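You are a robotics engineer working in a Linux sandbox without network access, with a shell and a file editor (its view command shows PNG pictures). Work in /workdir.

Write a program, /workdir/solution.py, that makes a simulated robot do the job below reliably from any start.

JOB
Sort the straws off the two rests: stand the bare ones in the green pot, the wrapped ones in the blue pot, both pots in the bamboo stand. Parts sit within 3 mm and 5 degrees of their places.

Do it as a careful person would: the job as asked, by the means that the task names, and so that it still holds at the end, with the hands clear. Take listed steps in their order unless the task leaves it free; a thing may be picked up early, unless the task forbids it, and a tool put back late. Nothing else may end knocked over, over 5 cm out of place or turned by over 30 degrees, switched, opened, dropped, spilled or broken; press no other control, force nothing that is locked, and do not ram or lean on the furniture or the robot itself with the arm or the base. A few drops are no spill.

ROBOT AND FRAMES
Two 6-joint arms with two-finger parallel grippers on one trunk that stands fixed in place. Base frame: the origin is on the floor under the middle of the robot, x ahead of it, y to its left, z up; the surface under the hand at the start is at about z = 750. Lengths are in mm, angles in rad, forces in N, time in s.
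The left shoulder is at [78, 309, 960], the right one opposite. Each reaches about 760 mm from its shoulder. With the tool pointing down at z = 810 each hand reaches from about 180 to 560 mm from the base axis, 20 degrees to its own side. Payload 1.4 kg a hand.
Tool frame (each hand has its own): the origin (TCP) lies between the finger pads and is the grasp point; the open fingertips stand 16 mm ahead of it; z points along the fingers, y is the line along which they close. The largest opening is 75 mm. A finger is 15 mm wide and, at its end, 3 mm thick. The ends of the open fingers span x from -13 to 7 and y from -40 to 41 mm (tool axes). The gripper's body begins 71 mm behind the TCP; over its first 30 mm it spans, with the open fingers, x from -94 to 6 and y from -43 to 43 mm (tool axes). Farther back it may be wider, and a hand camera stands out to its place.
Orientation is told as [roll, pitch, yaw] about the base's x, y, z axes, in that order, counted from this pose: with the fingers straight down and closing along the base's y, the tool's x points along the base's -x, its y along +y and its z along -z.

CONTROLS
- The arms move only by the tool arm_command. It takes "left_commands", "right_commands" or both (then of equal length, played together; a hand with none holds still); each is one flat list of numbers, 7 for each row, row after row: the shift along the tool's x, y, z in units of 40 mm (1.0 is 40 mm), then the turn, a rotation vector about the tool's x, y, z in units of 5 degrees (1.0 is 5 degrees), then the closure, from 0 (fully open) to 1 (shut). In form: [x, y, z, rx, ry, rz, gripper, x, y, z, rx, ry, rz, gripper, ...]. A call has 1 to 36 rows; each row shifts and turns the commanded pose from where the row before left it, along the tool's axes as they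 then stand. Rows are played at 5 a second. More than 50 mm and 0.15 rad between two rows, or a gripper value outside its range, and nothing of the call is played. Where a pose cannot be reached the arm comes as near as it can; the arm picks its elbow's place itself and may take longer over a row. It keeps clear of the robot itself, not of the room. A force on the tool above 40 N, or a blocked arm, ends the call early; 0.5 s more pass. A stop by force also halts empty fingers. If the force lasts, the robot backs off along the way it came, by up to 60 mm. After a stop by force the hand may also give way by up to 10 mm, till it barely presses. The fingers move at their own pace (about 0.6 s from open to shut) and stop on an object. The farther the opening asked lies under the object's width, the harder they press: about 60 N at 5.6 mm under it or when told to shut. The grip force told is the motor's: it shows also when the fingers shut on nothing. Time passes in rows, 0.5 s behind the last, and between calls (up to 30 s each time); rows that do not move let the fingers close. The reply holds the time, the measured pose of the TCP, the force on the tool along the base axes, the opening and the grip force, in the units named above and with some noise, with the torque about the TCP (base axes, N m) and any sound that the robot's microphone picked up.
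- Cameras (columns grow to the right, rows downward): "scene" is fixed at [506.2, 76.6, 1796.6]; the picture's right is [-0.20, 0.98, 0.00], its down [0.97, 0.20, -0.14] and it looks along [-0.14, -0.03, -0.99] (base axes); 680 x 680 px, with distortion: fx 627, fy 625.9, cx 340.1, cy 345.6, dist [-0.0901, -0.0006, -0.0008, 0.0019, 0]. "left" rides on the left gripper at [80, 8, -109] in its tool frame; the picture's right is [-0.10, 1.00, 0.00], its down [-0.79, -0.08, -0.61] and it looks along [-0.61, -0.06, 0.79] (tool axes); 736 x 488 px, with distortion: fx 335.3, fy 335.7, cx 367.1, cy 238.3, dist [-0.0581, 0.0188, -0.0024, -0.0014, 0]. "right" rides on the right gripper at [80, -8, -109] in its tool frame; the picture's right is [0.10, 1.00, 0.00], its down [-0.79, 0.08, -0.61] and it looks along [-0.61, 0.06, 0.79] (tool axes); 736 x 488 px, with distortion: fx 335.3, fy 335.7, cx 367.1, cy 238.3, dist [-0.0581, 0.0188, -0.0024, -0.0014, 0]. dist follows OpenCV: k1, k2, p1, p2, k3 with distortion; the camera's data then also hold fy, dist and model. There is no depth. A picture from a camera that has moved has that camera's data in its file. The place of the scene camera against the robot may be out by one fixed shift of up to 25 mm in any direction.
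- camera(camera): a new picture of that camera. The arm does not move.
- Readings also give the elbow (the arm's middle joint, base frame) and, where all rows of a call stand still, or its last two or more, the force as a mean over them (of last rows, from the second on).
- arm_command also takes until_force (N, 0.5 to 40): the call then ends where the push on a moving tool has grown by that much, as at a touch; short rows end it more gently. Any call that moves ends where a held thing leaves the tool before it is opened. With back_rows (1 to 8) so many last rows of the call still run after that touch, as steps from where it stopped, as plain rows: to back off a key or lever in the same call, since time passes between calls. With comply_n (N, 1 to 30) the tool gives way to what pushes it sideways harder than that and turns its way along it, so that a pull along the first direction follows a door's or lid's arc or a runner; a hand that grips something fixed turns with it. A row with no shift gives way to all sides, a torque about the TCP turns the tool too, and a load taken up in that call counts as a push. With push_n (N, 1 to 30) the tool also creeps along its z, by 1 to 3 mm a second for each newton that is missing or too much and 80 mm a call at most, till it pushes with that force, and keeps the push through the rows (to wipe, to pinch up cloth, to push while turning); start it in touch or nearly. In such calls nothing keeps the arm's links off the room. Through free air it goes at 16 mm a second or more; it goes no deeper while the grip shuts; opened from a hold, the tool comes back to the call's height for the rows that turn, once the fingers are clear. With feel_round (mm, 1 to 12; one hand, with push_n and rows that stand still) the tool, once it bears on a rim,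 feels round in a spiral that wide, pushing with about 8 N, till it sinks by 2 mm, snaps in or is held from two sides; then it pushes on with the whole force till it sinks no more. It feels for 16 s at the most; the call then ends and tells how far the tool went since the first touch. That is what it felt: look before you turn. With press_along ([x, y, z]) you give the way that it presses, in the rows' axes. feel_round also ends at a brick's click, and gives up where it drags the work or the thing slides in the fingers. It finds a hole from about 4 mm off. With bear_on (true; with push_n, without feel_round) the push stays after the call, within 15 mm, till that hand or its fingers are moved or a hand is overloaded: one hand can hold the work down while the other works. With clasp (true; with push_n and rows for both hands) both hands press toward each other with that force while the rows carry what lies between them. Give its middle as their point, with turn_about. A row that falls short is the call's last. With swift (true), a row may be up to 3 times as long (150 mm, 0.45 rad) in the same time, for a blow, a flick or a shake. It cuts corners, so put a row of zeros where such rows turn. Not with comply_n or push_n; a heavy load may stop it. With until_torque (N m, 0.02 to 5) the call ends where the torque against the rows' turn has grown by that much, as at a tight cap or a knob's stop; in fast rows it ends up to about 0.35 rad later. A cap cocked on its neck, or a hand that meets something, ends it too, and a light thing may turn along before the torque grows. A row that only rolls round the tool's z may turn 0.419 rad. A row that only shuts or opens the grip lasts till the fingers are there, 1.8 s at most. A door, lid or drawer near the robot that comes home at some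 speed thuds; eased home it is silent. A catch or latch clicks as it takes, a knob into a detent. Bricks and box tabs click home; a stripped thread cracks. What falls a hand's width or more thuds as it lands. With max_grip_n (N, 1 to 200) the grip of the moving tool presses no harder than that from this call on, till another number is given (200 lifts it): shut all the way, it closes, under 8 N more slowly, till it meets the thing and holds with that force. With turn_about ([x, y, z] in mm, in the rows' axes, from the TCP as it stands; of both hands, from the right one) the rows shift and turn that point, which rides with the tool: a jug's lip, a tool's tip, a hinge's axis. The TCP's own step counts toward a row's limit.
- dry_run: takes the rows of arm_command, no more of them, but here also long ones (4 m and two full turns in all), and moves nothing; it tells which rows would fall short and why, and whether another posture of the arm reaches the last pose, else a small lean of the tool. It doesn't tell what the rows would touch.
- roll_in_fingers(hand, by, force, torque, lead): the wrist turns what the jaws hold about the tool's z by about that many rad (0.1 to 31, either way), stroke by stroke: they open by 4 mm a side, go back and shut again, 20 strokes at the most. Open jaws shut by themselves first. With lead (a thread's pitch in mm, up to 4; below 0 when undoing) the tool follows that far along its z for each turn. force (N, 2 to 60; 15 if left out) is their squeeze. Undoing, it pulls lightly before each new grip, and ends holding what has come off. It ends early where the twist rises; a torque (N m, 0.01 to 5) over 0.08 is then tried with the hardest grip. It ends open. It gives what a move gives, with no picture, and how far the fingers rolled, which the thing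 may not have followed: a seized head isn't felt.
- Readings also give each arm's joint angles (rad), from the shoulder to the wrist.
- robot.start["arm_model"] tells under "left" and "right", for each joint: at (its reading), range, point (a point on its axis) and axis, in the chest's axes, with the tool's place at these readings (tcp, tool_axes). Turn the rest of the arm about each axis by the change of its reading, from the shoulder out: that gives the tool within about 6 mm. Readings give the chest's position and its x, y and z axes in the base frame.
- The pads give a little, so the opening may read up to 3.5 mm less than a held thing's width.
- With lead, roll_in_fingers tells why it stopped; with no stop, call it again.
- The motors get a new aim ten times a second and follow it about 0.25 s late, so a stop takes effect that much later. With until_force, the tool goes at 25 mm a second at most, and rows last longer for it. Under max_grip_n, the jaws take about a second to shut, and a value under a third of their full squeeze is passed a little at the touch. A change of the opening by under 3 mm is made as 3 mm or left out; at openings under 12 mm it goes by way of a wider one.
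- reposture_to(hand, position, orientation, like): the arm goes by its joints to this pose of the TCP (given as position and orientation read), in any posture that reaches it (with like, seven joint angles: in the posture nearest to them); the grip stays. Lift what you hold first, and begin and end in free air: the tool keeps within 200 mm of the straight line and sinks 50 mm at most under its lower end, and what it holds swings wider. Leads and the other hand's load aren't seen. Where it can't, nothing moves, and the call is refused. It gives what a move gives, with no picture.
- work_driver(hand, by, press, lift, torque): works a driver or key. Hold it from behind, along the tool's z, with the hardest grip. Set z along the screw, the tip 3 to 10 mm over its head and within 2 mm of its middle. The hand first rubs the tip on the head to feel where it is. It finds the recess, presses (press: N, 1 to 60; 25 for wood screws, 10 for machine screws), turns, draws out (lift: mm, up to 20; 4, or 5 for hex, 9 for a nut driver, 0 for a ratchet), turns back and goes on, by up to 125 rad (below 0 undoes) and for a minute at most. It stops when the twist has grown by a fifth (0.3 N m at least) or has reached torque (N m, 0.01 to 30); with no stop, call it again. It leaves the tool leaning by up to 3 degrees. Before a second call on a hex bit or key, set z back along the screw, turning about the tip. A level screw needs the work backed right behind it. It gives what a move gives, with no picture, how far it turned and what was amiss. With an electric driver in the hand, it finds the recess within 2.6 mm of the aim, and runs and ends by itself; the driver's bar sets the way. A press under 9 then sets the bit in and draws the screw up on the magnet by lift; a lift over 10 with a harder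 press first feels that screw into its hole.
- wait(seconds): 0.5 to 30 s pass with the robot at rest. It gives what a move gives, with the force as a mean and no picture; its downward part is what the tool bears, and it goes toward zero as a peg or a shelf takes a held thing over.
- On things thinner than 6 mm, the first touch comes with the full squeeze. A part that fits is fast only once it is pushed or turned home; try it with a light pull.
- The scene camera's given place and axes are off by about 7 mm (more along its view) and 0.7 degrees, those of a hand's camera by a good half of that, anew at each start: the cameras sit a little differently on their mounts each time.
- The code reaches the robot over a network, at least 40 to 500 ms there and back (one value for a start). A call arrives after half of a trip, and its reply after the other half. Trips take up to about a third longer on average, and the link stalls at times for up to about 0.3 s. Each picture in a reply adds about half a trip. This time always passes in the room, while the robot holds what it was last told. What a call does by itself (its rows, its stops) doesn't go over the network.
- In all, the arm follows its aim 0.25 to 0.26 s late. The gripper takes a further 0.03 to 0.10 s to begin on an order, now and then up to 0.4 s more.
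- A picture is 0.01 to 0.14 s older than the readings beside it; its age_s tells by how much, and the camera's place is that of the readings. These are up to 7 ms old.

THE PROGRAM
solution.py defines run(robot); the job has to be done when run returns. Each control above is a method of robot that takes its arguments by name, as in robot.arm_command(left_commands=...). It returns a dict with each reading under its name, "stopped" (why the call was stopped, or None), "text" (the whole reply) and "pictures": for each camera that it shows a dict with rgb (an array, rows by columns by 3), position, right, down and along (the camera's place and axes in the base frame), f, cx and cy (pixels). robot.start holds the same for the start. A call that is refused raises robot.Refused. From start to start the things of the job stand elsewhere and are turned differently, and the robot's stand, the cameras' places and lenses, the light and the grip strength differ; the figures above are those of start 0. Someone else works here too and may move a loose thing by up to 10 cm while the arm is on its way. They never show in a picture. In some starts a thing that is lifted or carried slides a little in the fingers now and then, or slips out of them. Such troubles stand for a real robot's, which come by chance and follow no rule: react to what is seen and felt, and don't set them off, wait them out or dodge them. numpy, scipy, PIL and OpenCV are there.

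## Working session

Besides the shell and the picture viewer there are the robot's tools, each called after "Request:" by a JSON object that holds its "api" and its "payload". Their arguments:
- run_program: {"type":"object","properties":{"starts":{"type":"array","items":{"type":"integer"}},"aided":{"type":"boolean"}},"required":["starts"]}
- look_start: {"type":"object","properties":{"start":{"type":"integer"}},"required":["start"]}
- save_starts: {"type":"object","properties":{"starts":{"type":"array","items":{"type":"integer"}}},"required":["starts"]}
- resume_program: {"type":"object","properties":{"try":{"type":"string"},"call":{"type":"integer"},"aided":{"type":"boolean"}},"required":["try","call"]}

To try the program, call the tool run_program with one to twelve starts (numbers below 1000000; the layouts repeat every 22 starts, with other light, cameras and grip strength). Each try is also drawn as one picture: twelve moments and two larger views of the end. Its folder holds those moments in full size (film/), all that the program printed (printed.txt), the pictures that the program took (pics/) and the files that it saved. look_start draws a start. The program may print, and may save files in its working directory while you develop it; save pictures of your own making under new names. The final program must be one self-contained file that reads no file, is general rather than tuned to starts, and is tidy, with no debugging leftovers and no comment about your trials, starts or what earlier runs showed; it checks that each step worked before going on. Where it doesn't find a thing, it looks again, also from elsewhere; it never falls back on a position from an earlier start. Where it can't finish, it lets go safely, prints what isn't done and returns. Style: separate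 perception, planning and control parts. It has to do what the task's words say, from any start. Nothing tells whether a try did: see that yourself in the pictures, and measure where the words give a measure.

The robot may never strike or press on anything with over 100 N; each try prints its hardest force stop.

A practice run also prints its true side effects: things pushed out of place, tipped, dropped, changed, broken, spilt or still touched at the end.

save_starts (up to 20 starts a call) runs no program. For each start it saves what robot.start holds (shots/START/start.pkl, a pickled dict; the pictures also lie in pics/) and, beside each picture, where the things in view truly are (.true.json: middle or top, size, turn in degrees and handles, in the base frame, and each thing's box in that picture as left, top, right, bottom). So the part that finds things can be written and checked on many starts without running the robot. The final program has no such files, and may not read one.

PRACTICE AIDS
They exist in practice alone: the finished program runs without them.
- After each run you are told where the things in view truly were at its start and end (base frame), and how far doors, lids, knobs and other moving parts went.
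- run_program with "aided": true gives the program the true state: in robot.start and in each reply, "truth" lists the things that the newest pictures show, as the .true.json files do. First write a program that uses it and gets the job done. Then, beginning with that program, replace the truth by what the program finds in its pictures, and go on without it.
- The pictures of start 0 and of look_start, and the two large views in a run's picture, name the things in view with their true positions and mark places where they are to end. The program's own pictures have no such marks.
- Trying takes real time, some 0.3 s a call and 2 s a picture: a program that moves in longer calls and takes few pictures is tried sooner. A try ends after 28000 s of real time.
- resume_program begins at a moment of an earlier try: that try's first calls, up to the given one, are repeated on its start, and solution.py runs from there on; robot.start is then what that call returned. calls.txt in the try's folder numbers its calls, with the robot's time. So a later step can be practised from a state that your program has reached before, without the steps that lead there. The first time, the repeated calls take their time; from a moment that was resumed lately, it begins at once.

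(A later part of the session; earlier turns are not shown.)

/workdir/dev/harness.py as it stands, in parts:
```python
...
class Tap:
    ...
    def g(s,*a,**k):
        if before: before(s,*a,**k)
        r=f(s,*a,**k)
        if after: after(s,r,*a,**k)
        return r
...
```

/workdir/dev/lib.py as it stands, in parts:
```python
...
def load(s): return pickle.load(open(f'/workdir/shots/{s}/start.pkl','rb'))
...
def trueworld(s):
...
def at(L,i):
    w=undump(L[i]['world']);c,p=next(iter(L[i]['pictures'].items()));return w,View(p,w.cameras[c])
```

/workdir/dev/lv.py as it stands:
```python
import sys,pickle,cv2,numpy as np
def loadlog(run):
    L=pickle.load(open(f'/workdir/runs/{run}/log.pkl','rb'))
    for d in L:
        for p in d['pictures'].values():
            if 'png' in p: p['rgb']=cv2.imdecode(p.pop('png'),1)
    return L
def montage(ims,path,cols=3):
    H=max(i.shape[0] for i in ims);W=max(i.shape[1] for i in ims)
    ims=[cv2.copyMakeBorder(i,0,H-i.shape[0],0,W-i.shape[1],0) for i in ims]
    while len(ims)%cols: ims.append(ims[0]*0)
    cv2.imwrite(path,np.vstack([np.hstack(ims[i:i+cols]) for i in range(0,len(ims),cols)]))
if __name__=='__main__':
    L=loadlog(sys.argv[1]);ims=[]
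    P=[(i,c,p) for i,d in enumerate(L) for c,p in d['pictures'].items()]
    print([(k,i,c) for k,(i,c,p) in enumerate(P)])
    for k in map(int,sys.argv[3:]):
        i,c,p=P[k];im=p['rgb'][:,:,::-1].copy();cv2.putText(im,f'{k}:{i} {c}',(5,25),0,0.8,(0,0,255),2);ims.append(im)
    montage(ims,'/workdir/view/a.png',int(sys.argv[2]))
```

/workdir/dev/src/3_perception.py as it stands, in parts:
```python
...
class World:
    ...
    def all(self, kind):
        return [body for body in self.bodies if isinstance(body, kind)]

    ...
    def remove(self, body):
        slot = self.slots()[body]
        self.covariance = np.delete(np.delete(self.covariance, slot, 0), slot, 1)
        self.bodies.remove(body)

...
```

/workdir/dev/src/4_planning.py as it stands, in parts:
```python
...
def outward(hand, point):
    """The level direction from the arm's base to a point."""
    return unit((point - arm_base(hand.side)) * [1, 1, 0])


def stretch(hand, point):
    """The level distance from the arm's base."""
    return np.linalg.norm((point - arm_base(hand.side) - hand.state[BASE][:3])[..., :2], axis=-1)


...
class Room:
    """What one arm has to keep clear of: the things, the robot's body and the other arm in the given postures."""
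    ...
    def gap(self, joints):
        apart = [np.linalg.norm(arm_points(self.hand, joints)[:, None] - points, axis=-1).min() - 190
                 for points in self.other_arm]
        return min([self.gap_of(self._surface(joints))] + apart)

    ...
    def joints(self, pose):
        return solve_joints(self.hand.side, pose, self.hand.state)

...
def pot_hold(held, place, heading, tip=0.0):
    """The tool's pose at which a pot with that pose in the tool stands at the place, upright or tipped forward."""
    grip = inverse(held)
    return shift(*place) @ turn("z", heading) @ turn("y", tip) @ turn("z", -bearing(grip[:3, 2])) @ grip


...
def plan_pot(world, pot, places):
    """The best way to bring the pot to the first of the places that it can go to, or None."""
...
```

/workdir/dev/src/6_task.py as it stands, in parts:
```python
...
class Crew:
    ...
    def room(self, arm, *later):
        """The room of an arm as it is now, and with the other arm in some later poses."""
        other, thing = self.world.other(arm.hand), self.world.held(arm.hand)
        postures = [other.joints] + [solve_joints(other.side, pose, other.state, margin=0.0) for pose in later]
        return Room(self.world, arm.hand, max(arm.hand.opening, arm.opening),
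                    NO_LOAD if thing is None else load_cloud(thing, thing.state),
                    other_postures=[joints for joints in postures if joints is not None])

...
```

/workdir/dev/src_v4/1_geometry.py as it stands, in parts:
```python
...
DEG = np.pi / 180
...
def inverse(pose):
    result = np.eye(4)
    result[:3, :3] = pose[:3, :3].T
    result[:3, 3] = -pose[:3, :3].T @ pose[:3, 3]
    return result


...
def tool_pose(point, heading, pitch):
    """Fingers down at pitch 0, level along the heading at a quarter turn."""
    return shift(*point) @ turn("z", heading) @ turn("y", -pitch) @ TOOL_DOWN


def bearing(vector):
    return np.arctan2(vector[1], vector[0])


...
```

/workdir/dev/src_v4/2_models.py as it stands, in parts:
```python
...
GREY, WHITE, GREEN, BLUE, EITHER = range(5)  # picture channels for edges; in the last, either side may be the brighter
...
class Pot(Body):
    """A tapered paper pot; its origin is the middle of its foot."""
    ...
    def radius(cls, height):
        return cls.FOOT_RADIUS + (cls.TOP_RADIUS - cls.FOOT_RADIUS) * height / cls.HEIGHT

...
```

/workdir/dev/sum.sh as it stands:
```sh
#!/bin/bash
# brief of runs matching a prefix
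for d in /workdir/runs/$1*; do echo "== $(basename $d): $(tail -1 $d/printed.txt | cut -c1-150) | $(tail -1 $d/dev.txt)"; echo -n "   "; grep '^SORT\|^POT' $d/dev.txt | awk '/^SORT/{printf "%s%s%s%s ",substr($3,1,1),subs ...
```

Request:
{"api": "run_program", "payload": {"starts": [91,93,99,100,101,102,103,104,105,106,107,108]}}

```text
start 91: the program ran to its end; ended at 732 s after 379 calls; force stops 0; side effects: none; picture: runs/014_start91/film.png
truly, at the start (base frame, mm): green paper pot middle [563.0, -171.0, 824.0], turned -171.0 degrees; bare straw middle [481.0, 180.0, 771.0], turned -87.0 degrees; bare straw middle [469.0, 272.0, 771.0], turned -87.0 degrees; bare straw middle [424.0, -328.0, 771.0], turned -89.0 degrees; bare straw middle [426.0, -421.0, 771.0], turned -89.0 degrees; bare straw middle [474.0, 117.0, 771.0], turned -87.0 degrees; bare straw middle [434.0, -358.0, 771.0], turned -89.0 degrees; bare straw middle [465.0, 210.0, 771.0], turned -87.0 degrees; blue paper pot middle [695.0, -21.0, 824.0], turned 58.0 degrees; sleeved straw middle [476.0, 242.0, 772.0], turned -87.0 degrees; sleeved straw middle [441.0, -451.0, 772.0], turned -89.0 degrees; sleeved straw middle [475.0, 148.0, 772.0], turned -87.0 degrees; sleeved straw middle [438.0, -296.0, 772.0], turned -89.0 degrees; sleeved straw middle [435.0, -389.0, 772.0], turned -89.0 degrees; bamboo stand middle [445.0, -80.0, 765.0], turned -90.0 degrees; straw rest middle [473.0, 195.0, 761.0], turned -87.0 degrees
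truly, at the end (base frame, mm): green paper pot middle [445.0, -144.0, 832.0], turned -164.0 degrees; bare straw middle [454.0, -155.0, 856.0], turned -122.0 degrees; bare straw middle [446.0, -165.0, 858.0], turned -88.0 degrees; bare straw middle [470.0, -142.0, 861.0], turned -63.0 degrees; bare straw middle [462.0, -139.0, 856.0], turned -52.0 degrees; bare straw middle [447.0, -157.0, 858.0], turned -120.0 degrees; bare straw middle [459.0, -131.0, 858.0], turned -59.0 degrees; bare straw middle [452.0, -163.0, 858.0], turned -128.0 degrees; blue paper pot middle [445.0, -17.0, 832.0], turned 39.0 degrees; sleeved straw middle [457.0, -40.0, 870.0], turned -135.0 degrees; sleeved straw middle [435.0, -33.0, 865.0], turned -99.0 degrees; sleeved straw middle [450.0, -39.0, 868.0], turned -140.0 degrees; sleeved straw middle [419.0, -5.0, 872.0], turned -102.0 degrees; sleeved straw middle [444.0, 3.0, 866.0], turned -94.0 degrees; straw rest middle [432.0, -374.0, 761.0], turned -89.0 degrees
Done.

start 93: the program ran to its end; ended at 877 s after 391 calls; force stops 0; side effects: none; picture: runs/014_start93/film.png
truly, at the start (base frame, mm): green paper pot middle [648.0, -75.0, 824.0], turned 127.0 degrees; bare straw middle [545.0, 234.0, 771.0], turned -93.0 degrees; bare straw middle [544.0, 327.0, 771.0], turned -93.0 degrees; bare straw middle [495.0, -295.0, 771.0], turned -96.0 degrees; bare straw middle [485.0, -388.0, 771.0], turned -96.0 degrees; bare straw middle [531.0, 172.0, 771.0], turned -93.0 degrees; bare straw middle [501.0, -327.0, 771.0], turned -96.0 degrees; bare straw middle [532.0, 265.0, 771.0], turned -93.0 degrees; blue paper pot middle [712.0, 56.0, 824.0], turned -99.0 degrees; sleeved straw middle [547.0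, 296.0, 772.0], turned -93.0 degrees; sleeved straw middle [497.0, -420.0, 772.0], turned -96.0 degrees; sleeved straw middle [536.0, 203.0, 772.0], turned -93.0 degrees; sleeved straw middle [513.0, -266.0, 772.0], turned -96.0 degrees; sleeved straw middle [499.0, -358.0, 772.0], turned -96.0 degrees; straw rest middle [540.0, 249.0, 761.0], turned -93.0 degrees; straw rest middle [497.0, -342.0, 761.0], turned -96.0 degrees
truly, at the end (base frame, mm): green paper pot middle [494.0, -94.0, 832.0], turned 112.0 degrees; bare straw middle [510.0, -101.0, 859.0], turned -132.0 degrees; bare straw middle [503.0, -107.0, 857.0], turned -136.0 degrees; bare straw middle [511.0, -108.0, 858.0], turned -68.0 degrees; bare straw middle [510.0, -91.0, 857.0], turned -95.0 degrees; bare straw middle [505.0, -96.0, 860.0], turned -139.0 degrees; bare straw middle [517.0, -86.0, 861.0], turned -91.0 degrees; bare straw middle [501.0, -114.0, 858.0], turned -130.0 degrees; blue paper pot middle [495.0, 33.0, 832.0], turned -103.0 degrees; sleeved straw middle [492.0, 61.0, 870.0], turned -113.0 degrees; sleeved straw middle [486.0, 16.0, 866.0], turned -70.0 degrees; sleeved straw middle [521.0, 28.0, 871.0], turned -104.0 degrees; sleeved straw middle [510.0, 45.0, 866.0], turned -78.0 degrees; sleeved straw middle [470.0, 21.0, 871.0], turned -67.0 degrees; straw rest middle [497.0, -342.0, 761.0], turned -96.0 degrees
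Trouble: the blue pot is out of reach
Done.

start 99: the program ran to its end; ended at 969 s after 476 calls; force stops 0; side effects: none; picture: runs/014_start99/film.png
truly, at the start (base frame, mm): green paper pot middle [721.0, -92.0, 824.0], turned -155.0 degrees; bare straw middle [522.0, 238.0, 771.0], turned -91.0 degrees; bare straw middle [517.0, 331.0, 771.0], turned -91.0 degrees; bare straw middle [559.0, -223.0, 771.0], turned -88.0 degrees; bare straw middle [562.0, -316.0, 771.0], turned -88.0 degrees; bare straw middle [510.0, 176.0, 771.0], turned -91.0 degrees; bare straw middle [570.0, -254.0, 771.0], turned -88.0 degrees; bare straw middle [508.0, 269.0, 771.0], turned -91.0 degrees; blue paper pot middle [625.0, 57.0, 824.0], turned 56.0 degrees; sleeved straw middle [522.0, 300.0, 772.0], turned -91.0 degrees; sleeved straw middle [578.0, -346.0, 772.0], turned -88.0 degrees; sleeved straw middle [514.0, 207.0, 772.0], turned -91.0 degrees; sleeved straw middle [572.0, -192.0, 772.0], turned -88.0 degrees; sleeved straw middle [571.0, -285.0, 772.0], turned -88.0 degrees; straw rest middle [516.0, 254.0, 761.0], turned -91.0 degrees
truly, at the end (base frame, mm): green paper pot middle [494.0, -94.0, 832.0], turned -151.0 degrees; bare straw middle [512.0, -94.0, 857.0], turned -115.0 degrees; bare straw middle [496.0, -74.0, 858.0], turned -106.0 degrees; bare straw middle [504.0, -83.0, 856.0], turned -69.0 degrees; bare straw middle [511.0, -86.0, 858.0], turned -64.0 degrees; bare straw middle [474.0, -79.0, 861.0], turned -120.0 degrees; bare straw middle [486.0, -74.0, 859.0], turned -82.0 degrees; bare straw middle [478.0, -73.0, 861.0], turned -123.0 degrees; blue paper pot middle [493.0, 33.0, 832.0], turned 61.0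 degrees; sleeved straw middle [519.0, 26.0, 870.0], turned -106.0 degrees; sleeved straw middle [511.0, 39.0, 865.0], turned -56.0 degrees; sleeved straw middle [512.0, 14.0, 870.0], turned -92.0 degrees; sleeved straw middle [475.0, 19.0, 868.0], turned -49.0 degrees; sleeved straw middle [501.0, 13.0, 867.0], turned -56.0 degrees
Done.

start 100: the program ran to its end; ended at 703 s after 373 calls; force stops 0; side effects: none; picture: runs/014_start100/film.png
truly, at the start (base frame, mm): green paper pot middle [587.0, -139.0, 824.0], turned 94.0 degrees; bare straw middle [411.0, 187.0, 771.0], turned -88.0 degrees; bare straw middle [402.0, 280.0, 771.0], turned -88.0 degrees; bare straw middle [457.0, -310.0, 771.0], turned -93.0 degrees; bare straw middle [451.0, -403.0, 771.0], turned -93.0 degrees; bare straw middle [402.0, 125.0, 771.0], turned -88.0 degrees; bare straw middle [465.0, -342.0, 771.0], turned -93.0 degrees; bare straw middle [396.0, 217.0, 771.0], turned -88.0 degrees; blue paper pot middle [491.0, -22.0, 824.0], turned -98.0 degrees; sleeved straw middle [408.0, 249.0, 772.0], turned -88.0 degrees; sleeved straw middle [465.0, -435.0, 772.0], turned -93.0 degrees; sleeved straw middle [404.0, 156.0, 772.0], turned -88.0 degrees; sleeved straw middle [473.0, -280.0, 772.0], turned -93.0 degrees; sleeved straw middle [463.0, -373.0, 772.0], turned -93.0 degrees; bamboo stand middle [345.0, -80.0, 765.0], turned -90.0 degrees; straw rest middle [404.0, 202.0, 761.0], turned -88.0 degrees
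truly, at the end (base frame, mm): green paper pot middle [345.0, -143.0, 832.0], turned 122.0 degrees; bare straw middle [349.0, -159.0, 857.0], turned -80.0 degrees; bare straw middle [353.0, -167.0, 860.0], turned -73.0 degrees; bare straw middle [349.0, -119.0, 860.0], turned -46.0 degrees; bare straw middle [350.0, -130.0, 856.0], turned -44.0 degrees; bare straw middle [323.0, -145.0, 858.0], turned -59.0 degrees; bare straw middle [358.0, -128.0, 858.0], turned -36.0 degrees; bare straw middle [325.0, -163.0, 861.0], turned -72.0 degrees; blue paper pot middle [346.0, -16.0, 832.0], turned -110.0 degrees; sleeved straw middle [364.0, -31.0, 868.0], turned -138.0 degrees; sleeved straw middle [347.0, 5.0, 867.0], turned -60.0 degrees; sleeved straw middle [352.0, -33.0, 865.0], turned -147.0 degrees; sleeved straw middle [357.0, 5.0, 868.0], turned -75.0 degrees; sleeved straw middle [369.0, -6.0, 869.0], turned -71.0 degrees; straw rest middle [461.0, -357.0, 761.0], turned -93.0 degrees
Done.

start 101: the program ran to its end; ended at 876 s after 429 calls; force stops 0; side effects: none; picture: runs/014_start101/film.png
truly, at the start (base frame, mm): green paper pot middle [704.0, -136.0, 824.0], turned -8.0 degrees; bare straw middle [529.0, 234.0, 771.0], turned -90.0 degrees; bare straw middle [523.0, 327.0, 771.0], turned -90.0 degrees; bare straw middle [543.0, -290.0, 771.0], turned -100.0 degrees; bare straw middle [528.0, -382.0, 771.0], turned -100.0 degrees; bare straw middle [518.0, 172.0, 771.0], turned -90.0 degrees; bare straw middle [548.0, -322.0, 771.0], turned -100.0 degrees; bare straw middle [515.0, 265.0, 771.0], turned -90.0 degrees; blue paper pot middle [692.0, 9.0, 824.0], turned 85.0 degrees; sleeved straw middle [528.0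, 296.0, 772.0], turned -90.0 degrees; sleeved straw middle [537.0, -415.0, 772.0], turned -100.0 degrees; sleeved straw middle [521.0, 203.0, 772.0], turned -90.0 degrees; sleeved straw middle [563.0, -262.0, 772.0], turned -100.0 degrees; sleeved straw middle [543.0, -353.0, 772.0], turned -100.0 degrees; straw rest middle [523.0, 250.0, 761.0], turned -90.0 degrees; straw rest middle [543.0, -337.0, 761.0], turned -100.0 degrees
truly, at the end (base frame, mm): green paper pot middle [494.0, -92.0, 832.0], turned -7.0 degrees; bare straw middle [481.0, -108.0, 857.0], turned -134.0 degrees; bare straw middle [517.0, -101.0, 860.0], turned -134.0 degrees; bare straw middle [496.0, -72.0, 859.0], turned -91.0 degrees; bare straw middle [510.0, -76.0, 859.0], turned -127.0 degrees; bare straw middle [510.0, -97.0, 860.0], turned -148.0 degrees; bare straw middle [502.0, -79.0, 856.0], turned -85.0 degrees; bare straw middle [505.0, -106.0, 857.0], turned -125.0 degrees; blue paper pot middle [494.0, 33.0, 832.0], turned 102.0 degrees; sleeved straw middle [470.0, 37.0, 870.0], turned -96.0 degrees; sleeved straw middle [467.0, 29.0, 871.0], turned -61.0 degrees; sleeved straw middle [485.0, 55.0, 868.0], turned -95.0 degrees; sleeved straw middle [503.0, 51.0, 866.0], turned -57.0 degrees; sleeved straw middle [467.0, 20.0, 872.0], turned -65.0 degrees
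Done.

start 102: the program ran to its end; ended at 693 s after 348 calls; force stops 0; side effects: none; picture: runs/014_start102/film.png
truly, at the start (base frame, mm): green paper pot middle [643.0, -100.0, 824.0], turned -30.0 degrees; bare straw middle [478.0, 282.0, 771.0], turned -85.0 degrees; bare straw middle [463.0, 374.0, 771.0], turned -85.0 degrees; bare straw middle [470.0, -249.0, 771.0], turned -102.0 degrees; bare straw middle [450.0, -340.0, 771.0], turned -102.0 degrees; bare straw middle [473.0, 219.0, 771.0], turned -85.0 degrees; bare straw middle [473.0, -281.0, 771.0], turned -102.0 degrees; bare straw middle [461.0, 311.0, 771.0], turned -85.0 degrees; blue paper pot middle [621.0, 52.0, 824.0], turned 13.0 degrees; sleeved straw middle [471.0, 343.0, 772.0], turned -85.0 degrees; sleeved straw middle [458.0, -373.0, 772.0], turned -102.0 degrees; sleeved straw middle [473.0, 250.0, 772.0], turned -85.0 degrees; sleeved straw middle [491.0, -221.0, 772.0], turned -102.0 degrees; sleeved straw middle [467.0, -311.0, 772.0], turned -102.0 degrees; straw rest middle [467.0, -296.0, 761.0], turned -102.0 degrees; straw rest middle [470.0, 297.0, 761.0], turned -85.0 degrees
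truly, at the end (base frame, mm): green paper pot middle [445.0, -45.0, 832.0], turned 13.0 degrees; bare straw middle [466.0, -40.0, 859.0], turned -58.0 degrees; bare straw middle [461.0, -47.0, 857.0], turned -96.0 degrees; bare straw middle [454.0, -32.0, 856.0], turned -34.0 degrees; bare straw middle [459.0, -24.0, 860.0], turned -30.0 degrees; bare straw middle [459.0, -41.0, 859.0], turned -90.0 degrees; bare straw middle [470.0, -33.0, 861.0], turned -4.0 degrees; bare straw middle [464.0, -54.0, 858.0], turned -88.0 degrees; blue paper pot middle [444.0, 83.0, 832.0], turned 39.0 degrees; sleeved straw middle [469.0, 80.0, 869.0], turned -86.0 degrees; sleeved straw middle [448.0, 98.0, 866.0], turned -20.0 degrees; sleeved straw middle [459.0, 65.0, 867.0], turned -81.0 degrees; sleeved straw middle [441.0, 103.0, 867.0], turned -32.0 degrees; sleeved straw middle [456.0, 103.0, 868.0], turned -35.0 degrees; straw rest middle [466.0, -297.0, 761.0], turned -102.0 degrees; straw rest middle [470.0, 297.0, 761.0], turned -85.0 degrees
Done.

start 103: the program ran to its end; ended at 723 s after 358 calls; force stops 0; side effects: none; picture: runs/014_start103/film.png
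truly, at the start (base frame, mm): green paper pot middle [647.0, -70.0, 824.0], turned -51.0 degrees; bare straw middle [489.0, 233.0, 771.0], turned -90.0 degrees; bare straw middle [484.0, 326.0, 771.0], turned -90.0 degrees; bare straw middle [446.0, -270.0, 771.0], turned -93.0 degrees; bare straw middle [441.0, -363.0, 771.0], turned -93.0 degrees; bare straw middle [478.0, 171.0, 771.0], turned -90.0 degrees; bare straw middle [454.0, -302.0, 771.0], turned -93.0 degrees; bare straw middle [475.0, 264.0, 771.0], turned -90.0 degrees; blue paper pot middle [670.0, 71.0, 824.0], turned 2.0 degrees; sleeved straw middle [489.0, 295.0, 772.0], turned -90.0 degrees; sleeved straw middle [454.0, -395.0, 772.0], turned -93.0 degrees; sleeved straw middle [481.0, 202.0, 772.0], turned -90.0 degrees; sleeved straw middle [462.0, -240.0, 772.0], turned -93.0 degrees; sleeved straw middle [453.0, -333.0, 772.0], turned -93.0 degrees; straw rest middle [483.0, 249.0, 761.0], turned -90.0 degrees; straw rest middle [451.0, -317.0, 761.0], turned -93.0 degrees
truly, at the end (base frame, mm): green paper pot middle [446.0, -93.0, 832.0], turned -66.0 degrees; bare straw middle [457.0, -106.0, 857.0], turned -142.0 degrees; bare straw middle [453.0, -112.0, 858.0], turned -131.0 degrees; bare straw middle [467.0, -93.0, 859.0], turned -84.0 degrees; bare straw middle [465.0, -100.0, 859.0], turned -80.0 degrees; bare straw middle [452.0, -101.0, 858.0], turned -147.0 degrees; bare straw middle [469.0, -85.0, 861.0], turned -78.0 degrees; bare straw middle [458.0, -97.0, 858.0], turned -145.0 degrees; blue paper pot middle [444.0, 33.0, 832.0], turned -2.0 degrees; sleeved straw middle [467.0, 24.0, 869.0], turned -116.0 degrees; sleeved straw middle [446.0, 55.0, 867.0], turned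 -62.0 degrees; sleeved straw middle [458.0, 18.0, 866.0], turned -113.0 degrees; sleeved straw middle [435.0, 50.0, 866.0], turned -54.0 degrees; sleeved straw middle [459.0, 26.0, 867.0], turned -75.0 degrees; straw rest middle [451.0, -317.0, 761.0], turned -93.0 degrees
Done.

start 104: the program ran to its end; ended at 903 s after 419 calls; force stops 0; side effects: none; picture: runs/014_start104/film.png
truly, at the start (base frame, mm): green paper pot middle [609.0, -40.0, 824.0], turned -1.0 degrees; bare straw middle [470.0, 243.0, 771.0], turned -91.0 degrees; bare straw middle [466.0, 336.0, 771.0], turned -91.0 degrees; bare straw middle [451.0, -177.0, 771.0], turned -92.0 degrees; bare straw middle [447.0, -270.0, 771.0], turned -92.0 degrees; bare straw middle [459.0, 181.0, 772.0], turned -91.0 degrees; bare straw middle [460.0, -208.0, 771.0], turned -92.0 degrees; bare straw middle [457.0, 274.0, 771.0], turned -91.0 degrees; blue paper pot middle [588.0, 72.0, 824.0], turned -66.0 degrees; sleeved straw middle [471.0, 305.0, 772.0], turned -91.0 degrees; sleeved straw middle [461.0, -301.0, 772.0], turned -92.0 degrees; sleeved straw middle [462.0, 212.0, 772.0], turned -91.0 degrees; sleeved straw middle [467.0, -146.0, 772.0], turned -92.0 degrees; sleeved straw middle [459.0, -239.0, 772.0], turned -92.0 degrees; bamboo stand middle [445.0, 20.0, 765.0], turned -90.0 degrees; straw rest middle [464.0, 258.0, 761.0], turned -91.0 degrees
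truly, at the end (base frame, mm): green paper pot middle [443.0, -43.0, 832.0], turned -19.0 degrees; bare straw middle [454.0, -40.0, 859.0], turned -140.0 degrees; bare straw middle [459.0, -31.0, 860.0], turned -146.0 degrees; bare straw middle [460.0, -43.0, 857.0], turned -86.0 degrees; bare straw middle [467.0, -47.0, 860.0], turned -77.0 degrees; bare straw middle [445.0, -54.0, 861.0], turned -141.0 degrees; bare straw middle [464.0, -26.0, 860.0], turned -94.0 degrees; bare straw middle [447.0, -62.0, 857.0], turned -139.0 degrees; blue paper pot middle [446.0, 84.0, 832.0], turned -32.0 degrees; sleeved straw middle [471.0, 85.0, 870.0], turned -80.0 degrees; sleeved straw middle [462.0, 102.0, 869.0], turned -23.0 degrees; sleeved straw middle [469.0, 73.0, 869.0], turned -69.0 degrees; sleeved straw middle [465.0, 95.0, 868.0], turned -23.0 degrees; sleeved straw middle [450.0, 104.0, 867.0], turned -26.0 degrees; straw rest middle [464.0, 258.0, 761.0], turned -91.0 degrees
Done.

start 105: the program ran to its end; ended at 903 s after 470 calls; force stops 0; side effects: none; picture: runs/014_start105/film.png
truly, at the start (base frame, mm): green paper pot middle [606.0, -198.0, 824.0], turned 68.0 degrees; bare straw middle [529.0, 94.0, 771.0], turned -89.0 degrees; bare straw middle [521.0, 187.0, 771.0], turned -89.0 degrees; bare straw middle [453.0, -393.0, 771.0], turned -69.0 degrees; bare straw middle [486.0, -479.0, 771.0], turned -69.0 degrees; bare straw middle [520.0, 32.0, 772.0], turned -89.0 degrees; bare straw middle [473.0, -418.0, 771.0], turned -69.0 degrees; bare straw middle [514.0, 125.0, 771.0], turned -89.0 degrees; blue paper pot middle [642.0, -85.0, 824.0], turned 3.0 degrees; sleeved straw middle [527.0, 156.0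, 772.0], turned -89.0 degrees; sleeved straw middle [511.0, -503.0, 772.0], turned -69.0 degrees; sleeved straw middle [522.0, 63.0, 772.0], turned -89.0 degrees; sleeved straw middle [455.0, -358.0, 772.0], turned -69.0 degrees; sleeved straw middle [484.0, -447.0, 772.0], turned -69.0 degrees; straw rest middle [476.0, -433.0, 761.0], turned -69.0 degrees; bamboo stand middle [445.0, -130.0, 765.0], turned -90.0 degrees
truly, at the end (base frame, mm): green paper pot middle [445.0, -193.0, 832.0], turned 13.0 degrees; bare straw middle [436.0, -208.0, 858.0], turned 177.0 degrees; bare straw middle [422.0, -190.0, 859.0], turned 173.0 degrees; bare straw middle [459.0, -213.0, 861.0], turned -138.0 degrees; bare straw middle [456.0, -204.0, 856.0], turned -142.0 degrees; bare straw middle [463.0, -194.0, 857.0], turned 169.0 degrees; bare straw middle [467.0, -200.0, 860.0], turned -140.0 degrees; bare straw middle [427.0, -195.0, 857.0], turned 154.0 degrees; blue paper pot middle [445.0, -69.0, 832.0], turned -16.0 degrees; sleeved straw middle [447.0, -96.0, 870.0], turned -157.0 degrees; sleeved straw middle [463.0, -77.0, 866.0], turned -86.0 degrees; sleeved straw middle [461.0, -53.0, 868.0], turned -141.0 degrees; sleeved straw middle [470.0, -67.0, 869.0], turned -86.0 degrees; sleeved straw middle [454.0, -48.0, 867.0], turned -99.0 degrees; straw rest middle [476.0, -434.0, 761.0], turned -69.0 degrees
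Trouble: the blue pot is out of reach
Trouble: the blue pot is out of reach
Done.

start 106: the program ran to its end; ended at 1626 s after 900 calls; force stops 0; side effects: none; picture: runs/014_start106/film.png
truly, at the start (base frame, mm): green paper pot middle [695.0, -161.0, 824.0], turned -153.0 degrees; bare straw middle [489.0, 180.0, 771.0], turned -91.0 degrees; bare straw middle [484.0, 273.0, 771.0], turned -91.0 degrees; bare straw middle [467.0, -321.0, 771.0], turned -95.0 degrees; bare straw middle [459.0, -414.0, 771.0], turned -95.0 degrees; bare straw middle [477.0, 118.0, 771.0], turned -91.0 degrees; bare straw middle [474.0, -353.0, 771.0], turned -95.0 degrees; bare straw middle [475.0, 211.0, 771.0], turned -91.0 degrees; blue paper pot middle [575.0, -99.0, 824.0], turned 8.0 degrees; sleeved straw middle [489.0, 242.0, 772.0], turned -91.0 degrees; sleeved straw middle [471.0, -446.0, 772.0], turned -95.0 degrees; sleeved straw middle [481.0, 149.0, 772.0], turned -91.0 degrees; sleeved straw middle [484.0, -292.0, 772.0], turned -95.0 degrees; sleeved straw middle [472.0, -384.0, 772.0], turned -95.0 degrees; straw rest middle [470.0, -368.0, 761.0], turned -95.0 degrees; bamboo stand middle [445.0, -80.0, 765.0], turned -90.0 degrees
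truly, at the end (base frame, mm): green paper pot middle [787.0, -129.0, 824.0], turned -155.0 degrees; bare straw middle [489.0, 180.0, 771.0], turned -91.0 degrees; bare straw middle [484.0, 273.0, 771.0], turned -91.0 degrees; bare straw middle [764.0, -145.0, 854.0], turned -61.0 degrees; bare straw middle [766.0, -138.0, 853.0], turned -66.0 degrees; bare straw middle [477.0, 118.0, 771.0], turned -91.0 degrees; bare straw middle [763.0, -132.0, 852.0], turned -61.0 degrees; bare straw middle [475.0, 211.0, 771.0], turned -91.0 degrees; blue paper pot middle [586.0, -129.0, 824.0], turned -7.0 degrees; sleeved straw middle [587.0, -153.0, 860.0], turned -180.0 degrees; sleeved straw middle [607.0, -129.0, 859.0], turned -84.0 degrees; sleeved straw middle [609.0, -118.0, 862.0], turned -132.0 degrees; sleeved straw middle [601.0, -112.0, 859.0], turned -87.0 degrees; sleeved straw middle [613.0, -139.0, 863.0], turned -87.0 degrees; bamboo stand middle [445.0, -80.0, 765.0], turned -90.0 degrees; straw rest middle [470.0, -368.0, 761.0], turned -95.0 degrees
Trouble: the green pot is not where it was
Trouble: a bare straw is out of reach
Trouble: a bare straw is out of reach
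Trouble: a bare straw is out of reach
Trouble: a bare straw is out of reach
Trouble: a bare straw is out of reach
Trouble: a bare straw is out of reach
.take_pot(arm, pot, move.hold)
    ~~~~~~~~~~~~~^^^^^^^^^^^^^^^^^^^^^
  File "solution.py", line 2159, in take_pot
    self.look(arm.name, pot)
    ~~~~~~~~~^^^^^^^^^^^^^^^
  File "solution.py", line 1739, in look
    view = self.view(name)
  File "solution.py", line 1735, in view
    return View(self.robot.camera(camera=name)["pictures"][name], self.world.cameras[name])
                ~~~~~~~~~~~~~~~~~^^^^^^^^^^^^^
  File "solution.py", line 2317, in f
    if len(s.log)>LIMIT: raise RuntimeError('call limit')
                         ^^^^^^^^^^^^^^^^^^^^^^^^^^^^^^^^
RuntimeError: call limit

start 107: the program ran to its end; ended at 710 s after 387 calls; force stops 0; side effects: none; picture: runs/014_start107/film.png
truly, at the start (base frame, mm): green paper pot middle [516.0, -146.0, 824.0], turned -170.0 degrees; bare straw middle [391.0, 179.0, 771.0], turned -90.0 degrees; bare straw middle [385.0, 272.0, 771.0], turned -90.0 degrees; bare straw middle [365.0, -348.0, 771.0], turned -76.0 degrees; bare straw middle [388.0, -438.0, 771.0], turned -76.0 degrees; bare straw middle [381.0, 117.0, 771.0], turned -90.0 degrees; bare straw middle [382.0, -376.0, 771.0], turned -76.0 degrees; bare straw middle [377.0, 210.0, 771.0], turned -90.0 degrees; blue paper pot middle [489.0, -12.0, 824.0], turned 123.0 degrees; sleeved straw middle [391.0, 241.0, 772.0], turned -90.0 degrees; sleeved straw middle [409.0, -465.0, 772.0], turned -76.0 degrees; sleeved straw middle [384.0, 148.0, 772.0], turned -90.0 degrees; sleeved straw middle [372.0, -314.0, 772.0], turned -76.0 degrees; sleeved straw middle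 [390.0, -406.0, 772.0], turned -76.0 degrees; straw rest middle [383.0, -391.0, 761.0], turned -76.0 degrees; straw rest middle [385.0, 195.0, 761.0], turned -90.0 degrees
truly, at the end (base frame, mm): green paper pot middle [344.0, -143.0, 832.0], turned -138.0 degrees; bare straw middle [358.0, -156.0, 858.0], turned -99.0 degrees; bare straw middle [363.0, -135.0, 859.0], turned -83.0 degrees; bare straw middle [357.0, -124.0, 860.0], turned -41.0 degrees; bare straw middle [350.0, -121.0, 860.0], turned -44.0 degrees; bare straw middle [358.0, -149.0, 856.0], turned -101.0 degrees; bare straw middle [339.0, -122.0, 858.0], turned -43.0 degrees; bare straw middle [355.0, -163.0, 859.0], turned -116.0 degrees; blue paper pot middle [345.0, -17.0, 832.0], turned 103.0 degrees; sleeved straw middle [355.0, -39.0, 869.0], turned -146.0 degrees; sleeved straw middle [357.0, -10.0, 868.0], turned -72.0 degrees; sleeved straw middle [365.0, -27.0, 867.0], turned -173.0 degrees; sleeved straw middle [360.0, -2.0, 867.0], turned -79.0 degrees; sleeved straw middle [365.0, -9.0, 868.0], turned -79.0 degrees; straw rest middle [383.0, -391.0, 761.0], turned -76.0 degrees
Done.

start 108: the program ran to its end; ended at 889 s after 400 calls; force stops 0; side effects: none; picture: runs/014_start108/film.png
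truly, at the start (base frame, mm): green paper pot middle [623.0, -221.0, 824.0], turned -164.0 degrees; bare straw middle [494.0, 133.0, 771.0], turned -85.0 degrees; bare straw middle [481.0, 225.0, 771.0], turned -85.0 degrees; bare straw middle [453.0, -403.0, 771.0], turned -99.0 degrees; bare straw middle [438.0, -494.0, 771.0], turned -99.0 degrees; bare straw middle [489.0, 70.0, 771.0], turned -85.0 degrees; bare straw middle [458.0, -435.0, 771.0], turned -99.0 degrees; bare straw middle [478.0, 163.0, 771.0], turned -85.0 degrees; blue paper pot middle [616.0, -109.0, 824.0], turned 1.0 degrees; sleeved straw middle [489.0, 195.0, 772.0], turned -85.0 degrees; sleeved straw middle [448.0, -527.0, 772.0], turned -99.0 degrees; sleeved straw middle [489.0, 101.0, 772.0], turned -85.0 degrees; sleeved straw middle [472.0, -374.0, 772.0], turned -99.0 degrees; sleeved straw middle [453.0, -465.0, 772.0], turned -99.0 degrees; straw rest middle [453.0, -450.0, 761.0], turned -99.0 degrees; bamboo stand middle [445.0, -130.0, 765.0], turned -90.0 degrees
truly, at the end (base frame, mm): green paper pot middle [444.0, -193.0, 832.0], turned -178.0 degrees; bare straw middle [445.0, -174.0, 858.0], turned -147.0 degrees; bare straw middle [444.0, -166.0, 861.0], turned -150.0 degrees; bare straw middle [452.0, -176.0, 860.0], turned -86.0 degrees; bare straw middle [453.0, -185.0, 858.0], turned -82.0 degrees; bare straw middle [463.0, -195.0, 857.0], turned -134.0 degrees; bare straw middle [458.0, -190.0, 856.0], turned -94.0 degrees; bare straw middle [461.0, -183.0, 857.0], turned -118.0 degrees; blue paper pot middle [443.0, -67.0, 832.0], turned -8.0 degrees; sleeved straw middle [466.0, -71.0, 869.0], turned -130.0 degrees; sleeved straw middle [462.0, -63.0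, 866.0], turned -77.0 degrees; sleeved straw middle [457.0, -72.0, 868.0], turned -129.0 degrees; sleeved straw middle [462.0, -49.0, 870.0], turned -82.0 degrees; sleeved straw middle [462.0, -79.0, 867.0], turned -72.0 degrees; straw rest middle [453.0, -450.0, 761.0], turned -99.0 degrees
Done.
```

```bash
cd /workdir/dev; ./sum.sh 014 8; grep -v "probe\|cand" ../runs/014_start106/dev.txt | cut -c1-140 | head -70
```

```text
== 014_start100: Done. | cpu 96 calls 373
   lb38 lb38 lb38 lb38 rb38 rb38 rb38 rw44 rw44 rw56 lw38 lw38 Pgr Pbl 
 placed [ 0.5 -1.4 0.3]; placed [1.1 1.5 0.4];
== 014_start101: Done. | cpu 121 calls 429
   Pgr lb56 lb50 lb56 lb56 rb56R rb56 rb56R rb56 rb56R rb56 rw56 rw56 lw62 lw62 rw62R Pgr Pbl 
 placed [-0.4 1.1 0.2]; placed [-0.2 0.3 0.3]; placed [-0.3 0.8 0.3];
== 014_start102: Done. | cpu 89 calls 348
   rb38 rb38 rb38 lb38 lb38 lb38 lb44 lw44 lw44 rw38 rw38 rw44 Pgr Pbl 
 placed [ 0.4 -2.1 0.3]; placed [-0.5 0.8 0.4];
== 014_start103: Done. | cpu 90 calls 358
   rb38 rb38 rb38 lb38 lb38 lb38 lb38 lw44 lw44 rw44 rw44 rw44 Pgr Pbl 
 placed [0.9 0.3 0.4]; placed [-0.3 0.3 0.8];
== 014_start104: Done. | cpu 116 calls 419
   rb38 rb38 rb38 lb38 lb38 lb38 lb38 lw38 lw44 rw38 rw38 rw44R rw44 Pgr Pbl 
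 placed [-1.6 -0.2 0.4]; placed [1. 1.5 0.7];
== 014_start105: Done. | cpu 121 calls 470
   rb38 rb38 rb44 lb56 lb56 lb56 lb50R lb50 lw62 lw62 rw50 rw44 rw68 rw44 lw56R lw56 Pgr Pbl 
TROUBLE 214 the blue pot is out of reach;TROUBLE 310 the blue pot is out of reach; placed [-0.4 0. 1.5]; placed [ 0.6 -1. 0.5];
== 014_start106:  | cpu 417 calls 900
   Pgr Pbr Pbr Pbr rb38 rb38 rb38 Pbr Pbr Pbr Pbr Pbr Pbr Pbr Pbr Pbr rw44 rw44 rw44 lw50 lw56 Pbr Pbr Pbr Pbr Pbr Pbr Pbr Pbr Pbr Pbr 
TROUBLE 37 the green pot is not where it was; placed [-0.2 -0.6 0.3]; placed [-1.1 0.8 0.3]; placed [-0.6 -0.5 0.2];TROUBLE 189 a bare straw is out of reach; placed [-1.6 -1.3 0.1]; placed [ 0.8 -0. 0.2]; placed [0.3 0.6 0.5];
== 014_start107: Done. | cpu 95 calls 387
   rb38 rb38 rb38 lb38 lb38 lb38 lb38 lw38 lw38 rw38 rw38 rw38 Pgr Pbl 
 placed [-0.7 -0.6 0.3]; placed [0. 0.8 0.5];
== 014_start108: Done. | cpu 94 calls 400
   Pgr lb38 lb44 lb50 lb56 rb38 rb38 rb44 rw50 rw50 rw62 lw50 lw62 Pgr Pbl 
 placed [0.6 0.2 0.1]; placed [-1. -0.6 0.2]; placed [-1.5 1.1 0.2];
== 014_start91: Done. | cpu 104 calls 379
   rb68 rb38 rb68 lb38 lb38 lb38 lb44 lw50 lw56 rw38 rw38 rw44 Pgr Pbl 
 placed [ 0.6 -1.3 0.1]; placed [0.1 0.8 0.1];
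== 014_start93: Done. | cpu 109 calls 391
   rb38 rb38 rb38 lb56 lb50 lb56 lb56 lw62 lw62 lw68 rw50 rw50 rw50 Pgr Pbl 
TROUBLE 196 the blue pot is out of reach; placed [-0.8 -1.6 0.4]; placed [0.1 0.7 0.2];
== 014_start99: Done. | cpu 123 calls 476
   Pgr lb50 lb50 lb50 lb56 rb62R rb62 rb62R rb62 rb62R rb62 lw62 lw62 rw62R rw62 rw62R rw62 rw68R rw62 Pgr Pbl 
 placed [-0.4 1. 0.3]; placed [-0.5 -1.3 0.1]; placed [-1. 1.1 0.1];
  found stand [445. -92. 750.]
  found rest [ 470.9 -379.6  750. ]
  found rest [485.9 181.8 750. ]
  found pot [ 578.1 -113.4  750. ]
  found pot [ 696.6 -175.4  750. ]
POT 33 green pot right [671.1 -12.  750. ]
  36 right green_pot=0.14 
TROUBLE 37 the green pot is not where it was
RECOVER 37
STOCK 37
  found green pot [ 785.7 -131.5  750. ]
  stock 12 {False: 0, True: 0}
POT 40 blue pot right [ 587.3 -132.   750. ]
  43 right blue_pot=1.00 
  45 right blue_pot=1.00 
  47 right blue_pot=1.00 
  shut 53 64.0 3.7
  58 left *blue_pot=0.96 stand=1.00 
  63 left *blue_pot=1.00 stand=1.00 
  67 left *blue_pot=1.00 stand=1.00 
  70 right blue_pot=1.00 
  71 left blue_pot=1.00 
  placed [-0.2 -0.6  0.3]
POT 72 blue pot right [ 599.3 -108.   750. ]
  74 right blue_pot=1.00 
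  76 right blue_pot=1.00 
  78 right blue_pot=1.00 
  shut 82 65.0 3.0
  87 left *blue_pot=0.92 stand=0.98 
  94 left *blue_pot=1.00 stand=1.00 
  97 left *blue_pot=1.00 stand=1.00 
  100 right blue_pot=1.00 
  101 left blue_pot=0.99 
  placed [-1.1  0.8  0.3]
POT 102 blue pot right [ 587.3 -144.   750. ]
  104 right blue_pot=1.00 
  106 right blue_pot=1.00 
  108 right blue_pot=0.98 
  shut 112 64.0 4.5
  117 left *blue_pot=0.98 stand=1.00 
  121 left *blue_pot=0.96 stand=1.00 
  125 left *blue_pot=1.00 stand=1.00 
  128 right blue_pot=1.00 
  129 left blue_pot=1.00 
  placed [-0.6 -0.5  0.2]
SORT 130 right bare straw drop 38  t=43
  137 right rest=1.00 bare_straw=1.00 
  shut 142 6.4 10.1
  146 left *bare_straw=1.00 green_pot=1.00 lean 4.9  
  151 left *bare_straw=0.83 green_pot=1.00 lean 4.9  
SORT 153 right bare straw drop 38  t=46
  155 right rest=1.00 bare_straw=1.00 
  shut 160 6.4 9.8
  164 left *bare_straw=1.00 green_pot=1.00 lean 5.3  
  169 left *bare_straw=1.00 green_pot=0.97 lean 5.4  
SORT 171 right bare straw drop 38  t=50
  173 right rest=0.95 bare_straw=1.00 
  shut 178 6.4 8.8
  182 left *bare_straw=1.00 green_pot=0.97 lean 6.8  
  187 left *bare_straw=0.92 green_pot=0.99 lean 7.1  
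TROUBLE 189 a bare straw is out of reach
RECOVER 189
STOCK 189
  stock 9 {False: 0, True: 0}
POT 192 blue pot right [ 598.6 -120.   750. ]
  195 right blue_pot=0.97 
  197 right blue_pot=1.00 
  199 right blue_pot=1.00 
  shut 205 62.4 4.8
  209 left *blue_pot=0.78 stand=0.98 
```

View /workdir/runs/014_start106/film.png

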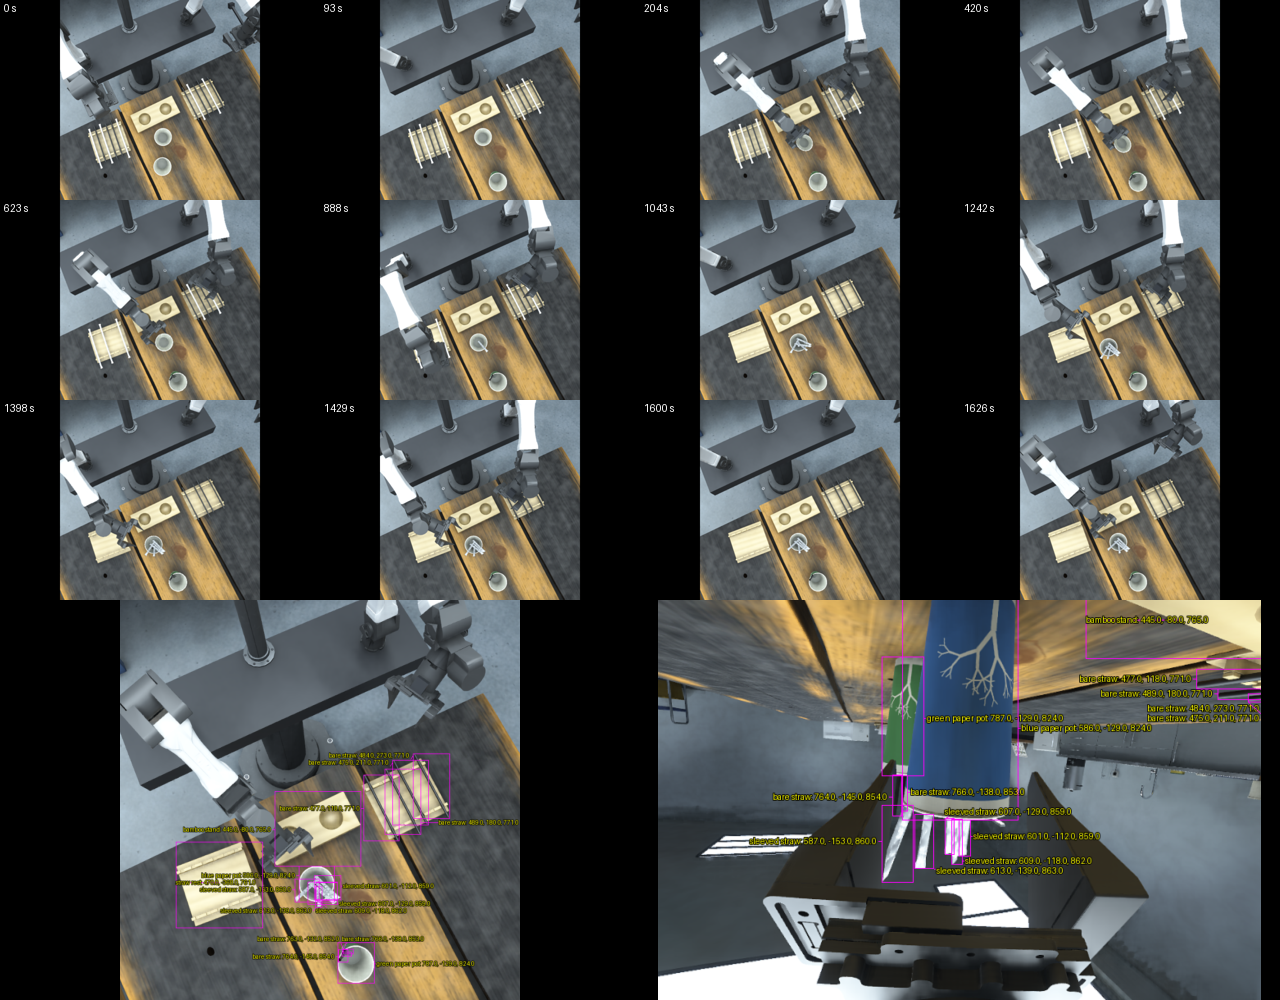

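```bash
cd /workdir/dev; python - <<'E'
from lib import *
d=load(0);print([ (j['range']) for j in d['arm_model']['right']['joints']] if 'joints' in d['arm_model']['right'] else d['arm_model']['right'])
L=loadlog('014_start106');w,v=at(L,43);h=w.hands['right'];g,b=[next(p for p in w.all(Pot) if p.colour==c) for c in (GREEN,BLUE)]
print(g.place,stretch(h,g.place),h.state[:17]/np.r_[np.full(6,DEG),1,1,1,np.full(5,DEG),1,1,1])
w.remove(b)
print(plan_pot(w,g,[np.array([671,-12,750.])]))
for pitch in (60,70,74,78,82,86,90):
  for H in (86,92,98,104):
    held=inverse(tool_pose([-8,0,H],0,pitch*DEG));room=Room(w,h,75,ignore=[g]);o=outward(h,g.place)
    best=None
    for d in range(-40,50):
        hold=pot_hold(held,g.place+d*o,bearing(o))
        if room.joints(hold) is not None: best=d;gap=room.gap(room.joints(hold))
    print(pitch,H,'dia %.1f'%(2*Pot.radius(H)),'max stretch',round(stretch(h,g.place)+best),'gap %.0f'%gap)
for s in range(22):
    w=trueworld(s);print(s,[(p.name,*[round(stretch(h,p.place)) for h in w.hands.values()]) for p in w.all(Pot)])
E
```

```text
{'at': [0.21572, 0.14207, 0.0, 1.69489, 1.30254, 1.56643, 0.21328], 'range': [[-2.58309, 3.01942], [-1.53589, 2.05949], [0.0, 0.0], [0.03491, 3.05433], [-1.53589, 1.53589], [0.03491, 3.10669], [-2.05949, 2.05949]], 'point': [[60.0, -300.0, -40.9], [79.5, -295.7, 0.0], [79.5, -295.7, 0.0], [116.1, -287.7, 261.3], [362.4, -233.7, 254.8], [401.1, -225.2, 180.8], [362.5, -233.5, 145.5]], 'axis': [[0.0, 0.0, 1.0], [-0.2141, 0.9768, 0.0], [0.0, 0.0, 0.0], [-0.2141, 0.9768, 0.0], [-0.2141, 0.9768, 0.0], [-0.9768, -0.2141, -0.002], [0.001, 0.0046, -1.0]], 'slides': [False, False, False, False, False, False, False], 'tcp': [318.7, -233.0, 14.4], 'tool_axes': [[-1.0, -0.0025, -0.001], [-0.0025, 1.0, 0.0046], [0.001, 0.0046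, -1.0]]}
[ 785.69 -131.47  750.  ] 740.3848842396662 [-0.01  0.68 -0.03  1.93  0.28 -1.33  4.77 -0.15 -2.83 -0.24 -1.08  0.13  0.07  0.15  0.51  0.31 -0.25]
PotMove(cost=np.float64(0.5353953695866505), pot=<lib.Pot object at 0x7f8fe1809450>, place=array([671., -12., 750.]), hand=<lib.Hand object at 0x7f8fe1808cd0>, hold=array([[  -0.33,   -0.23,    0.92,  777.89],
       [  -0.08,    0.97,    0.21, -133.28],
       [  -0.94,    0.  ,   -0.34,  836.  ],
       [   0.  ,    0.  ,    0.  ,    1.  ]]), goal=array([[ -0.22,  -0.76,   0.61, 665.78],
       [ -0.26,   0.65,   0.71, -18.06],
       [ -0.94,   0.  ,  -0.34, 836.  ],
       [  0.  ,   0.  ,   0.  ,   1.  ]]))
60 86 dia 70.2 max stretch 722 gap 56
60 92 dia 71.2 max stretch 721 gap 60
60 98 dia 72.2 max stretch 721 gap 60
60 104 dia 73.1 max stretch 720 gap 60
70 86 dia 70.2 max stretch 748 gap 30
70 92 dia 71.2 max stretch 748 gap 36
70 98 dia 72.2 max stretch 748 gap 42
70 104 dia 73.1 max stretch 748 gap 48
74 86 dia 70.2 max stretch 756 gap 20
74 92 dia 71.2 max stretch 756 gap 26
74 98 dia 72.2 max stretch 756 gap 32
74 104 dia 73.1 max stretch 756 gap 38
78 86 dia 70.2 max stretch 762 gap 10
78 92 dia 71.2 max stretch 763 gap 16
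78 98 dia 72.2 max stretch 763 gap 22
78 104 dia 73.1 max stretch 763 gap 28
82 86 dia 70.2 max stretch 767 gap 1
82 92 dia 71.2 max stretch 768 gap 7
82 98 dia 72.2 max stretch 768 gap 13
82 104 dia 73.1 max stretch 768 gap 19
86 86 dia 70.2 max stretch 770 gap -8
86 92 dia 71.2 max stretch 771 gap -2
86 98 dia 72.2 max stretch 772 gap 4
86 104 dia 73.1 max stretch 772 gap 10
90 86 dia 70.2 max stretch 772 gap -17
90 92 dia 71.2 max stretch 772 gap -11
90 98 dia 72.2 max stretch 773 gap -5
90 104 dia 73.1 max stretch 774 gap 1
0 [('green', 634, 568), ('blue', 617, 682)]
1 [('green', 721, 672), ('blue', 616, 684)]
2 [('green', 642, 550), ('blue', 625, 659)]
3 [('green', 689, 519), ('blue', 712, 694)]
4 [('green', 691, 551), ('blue', 613, 587)]
5 [('green', 697, 630), ('blue', 696, 743)]
6 [('green', 801, 572), ('blue', 783, 703)]
7 [('green', 585, 550), ('blue', 539, 623)]
8 [('green', 699, 654), ('blue', 594, 703)]
9 [('green', 675, 607), ('blue', 664, 725)]
10 [('green', 695, 605), ('blue', 716, 746)]
11 [('green', 768, 693), ('blue', 615, 668)]
12 [('green', 686, 551), ('blue', 538, 513)]
13 [('green', 778, 665), ('blue', 696, 703)]
14 [('green', 707, 616), ('blue', 613, 662)]
15 [('green', 694, 630), ('blue', 652, 714)]
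16 [('green', 646, 607), ('blue', 575, 646)]
17 [('green', 739, 555), ('blue', 698, 620)]
18 [('green', 785, 650), ('blue', 651, 553)]
19 [('green', 638, 481), ('blue', 530, 517)]
20 [('green', 767, 569), ('blue', 690, 588)]
21 [('green', 711, 621), ('blue', 674, 705)]
```

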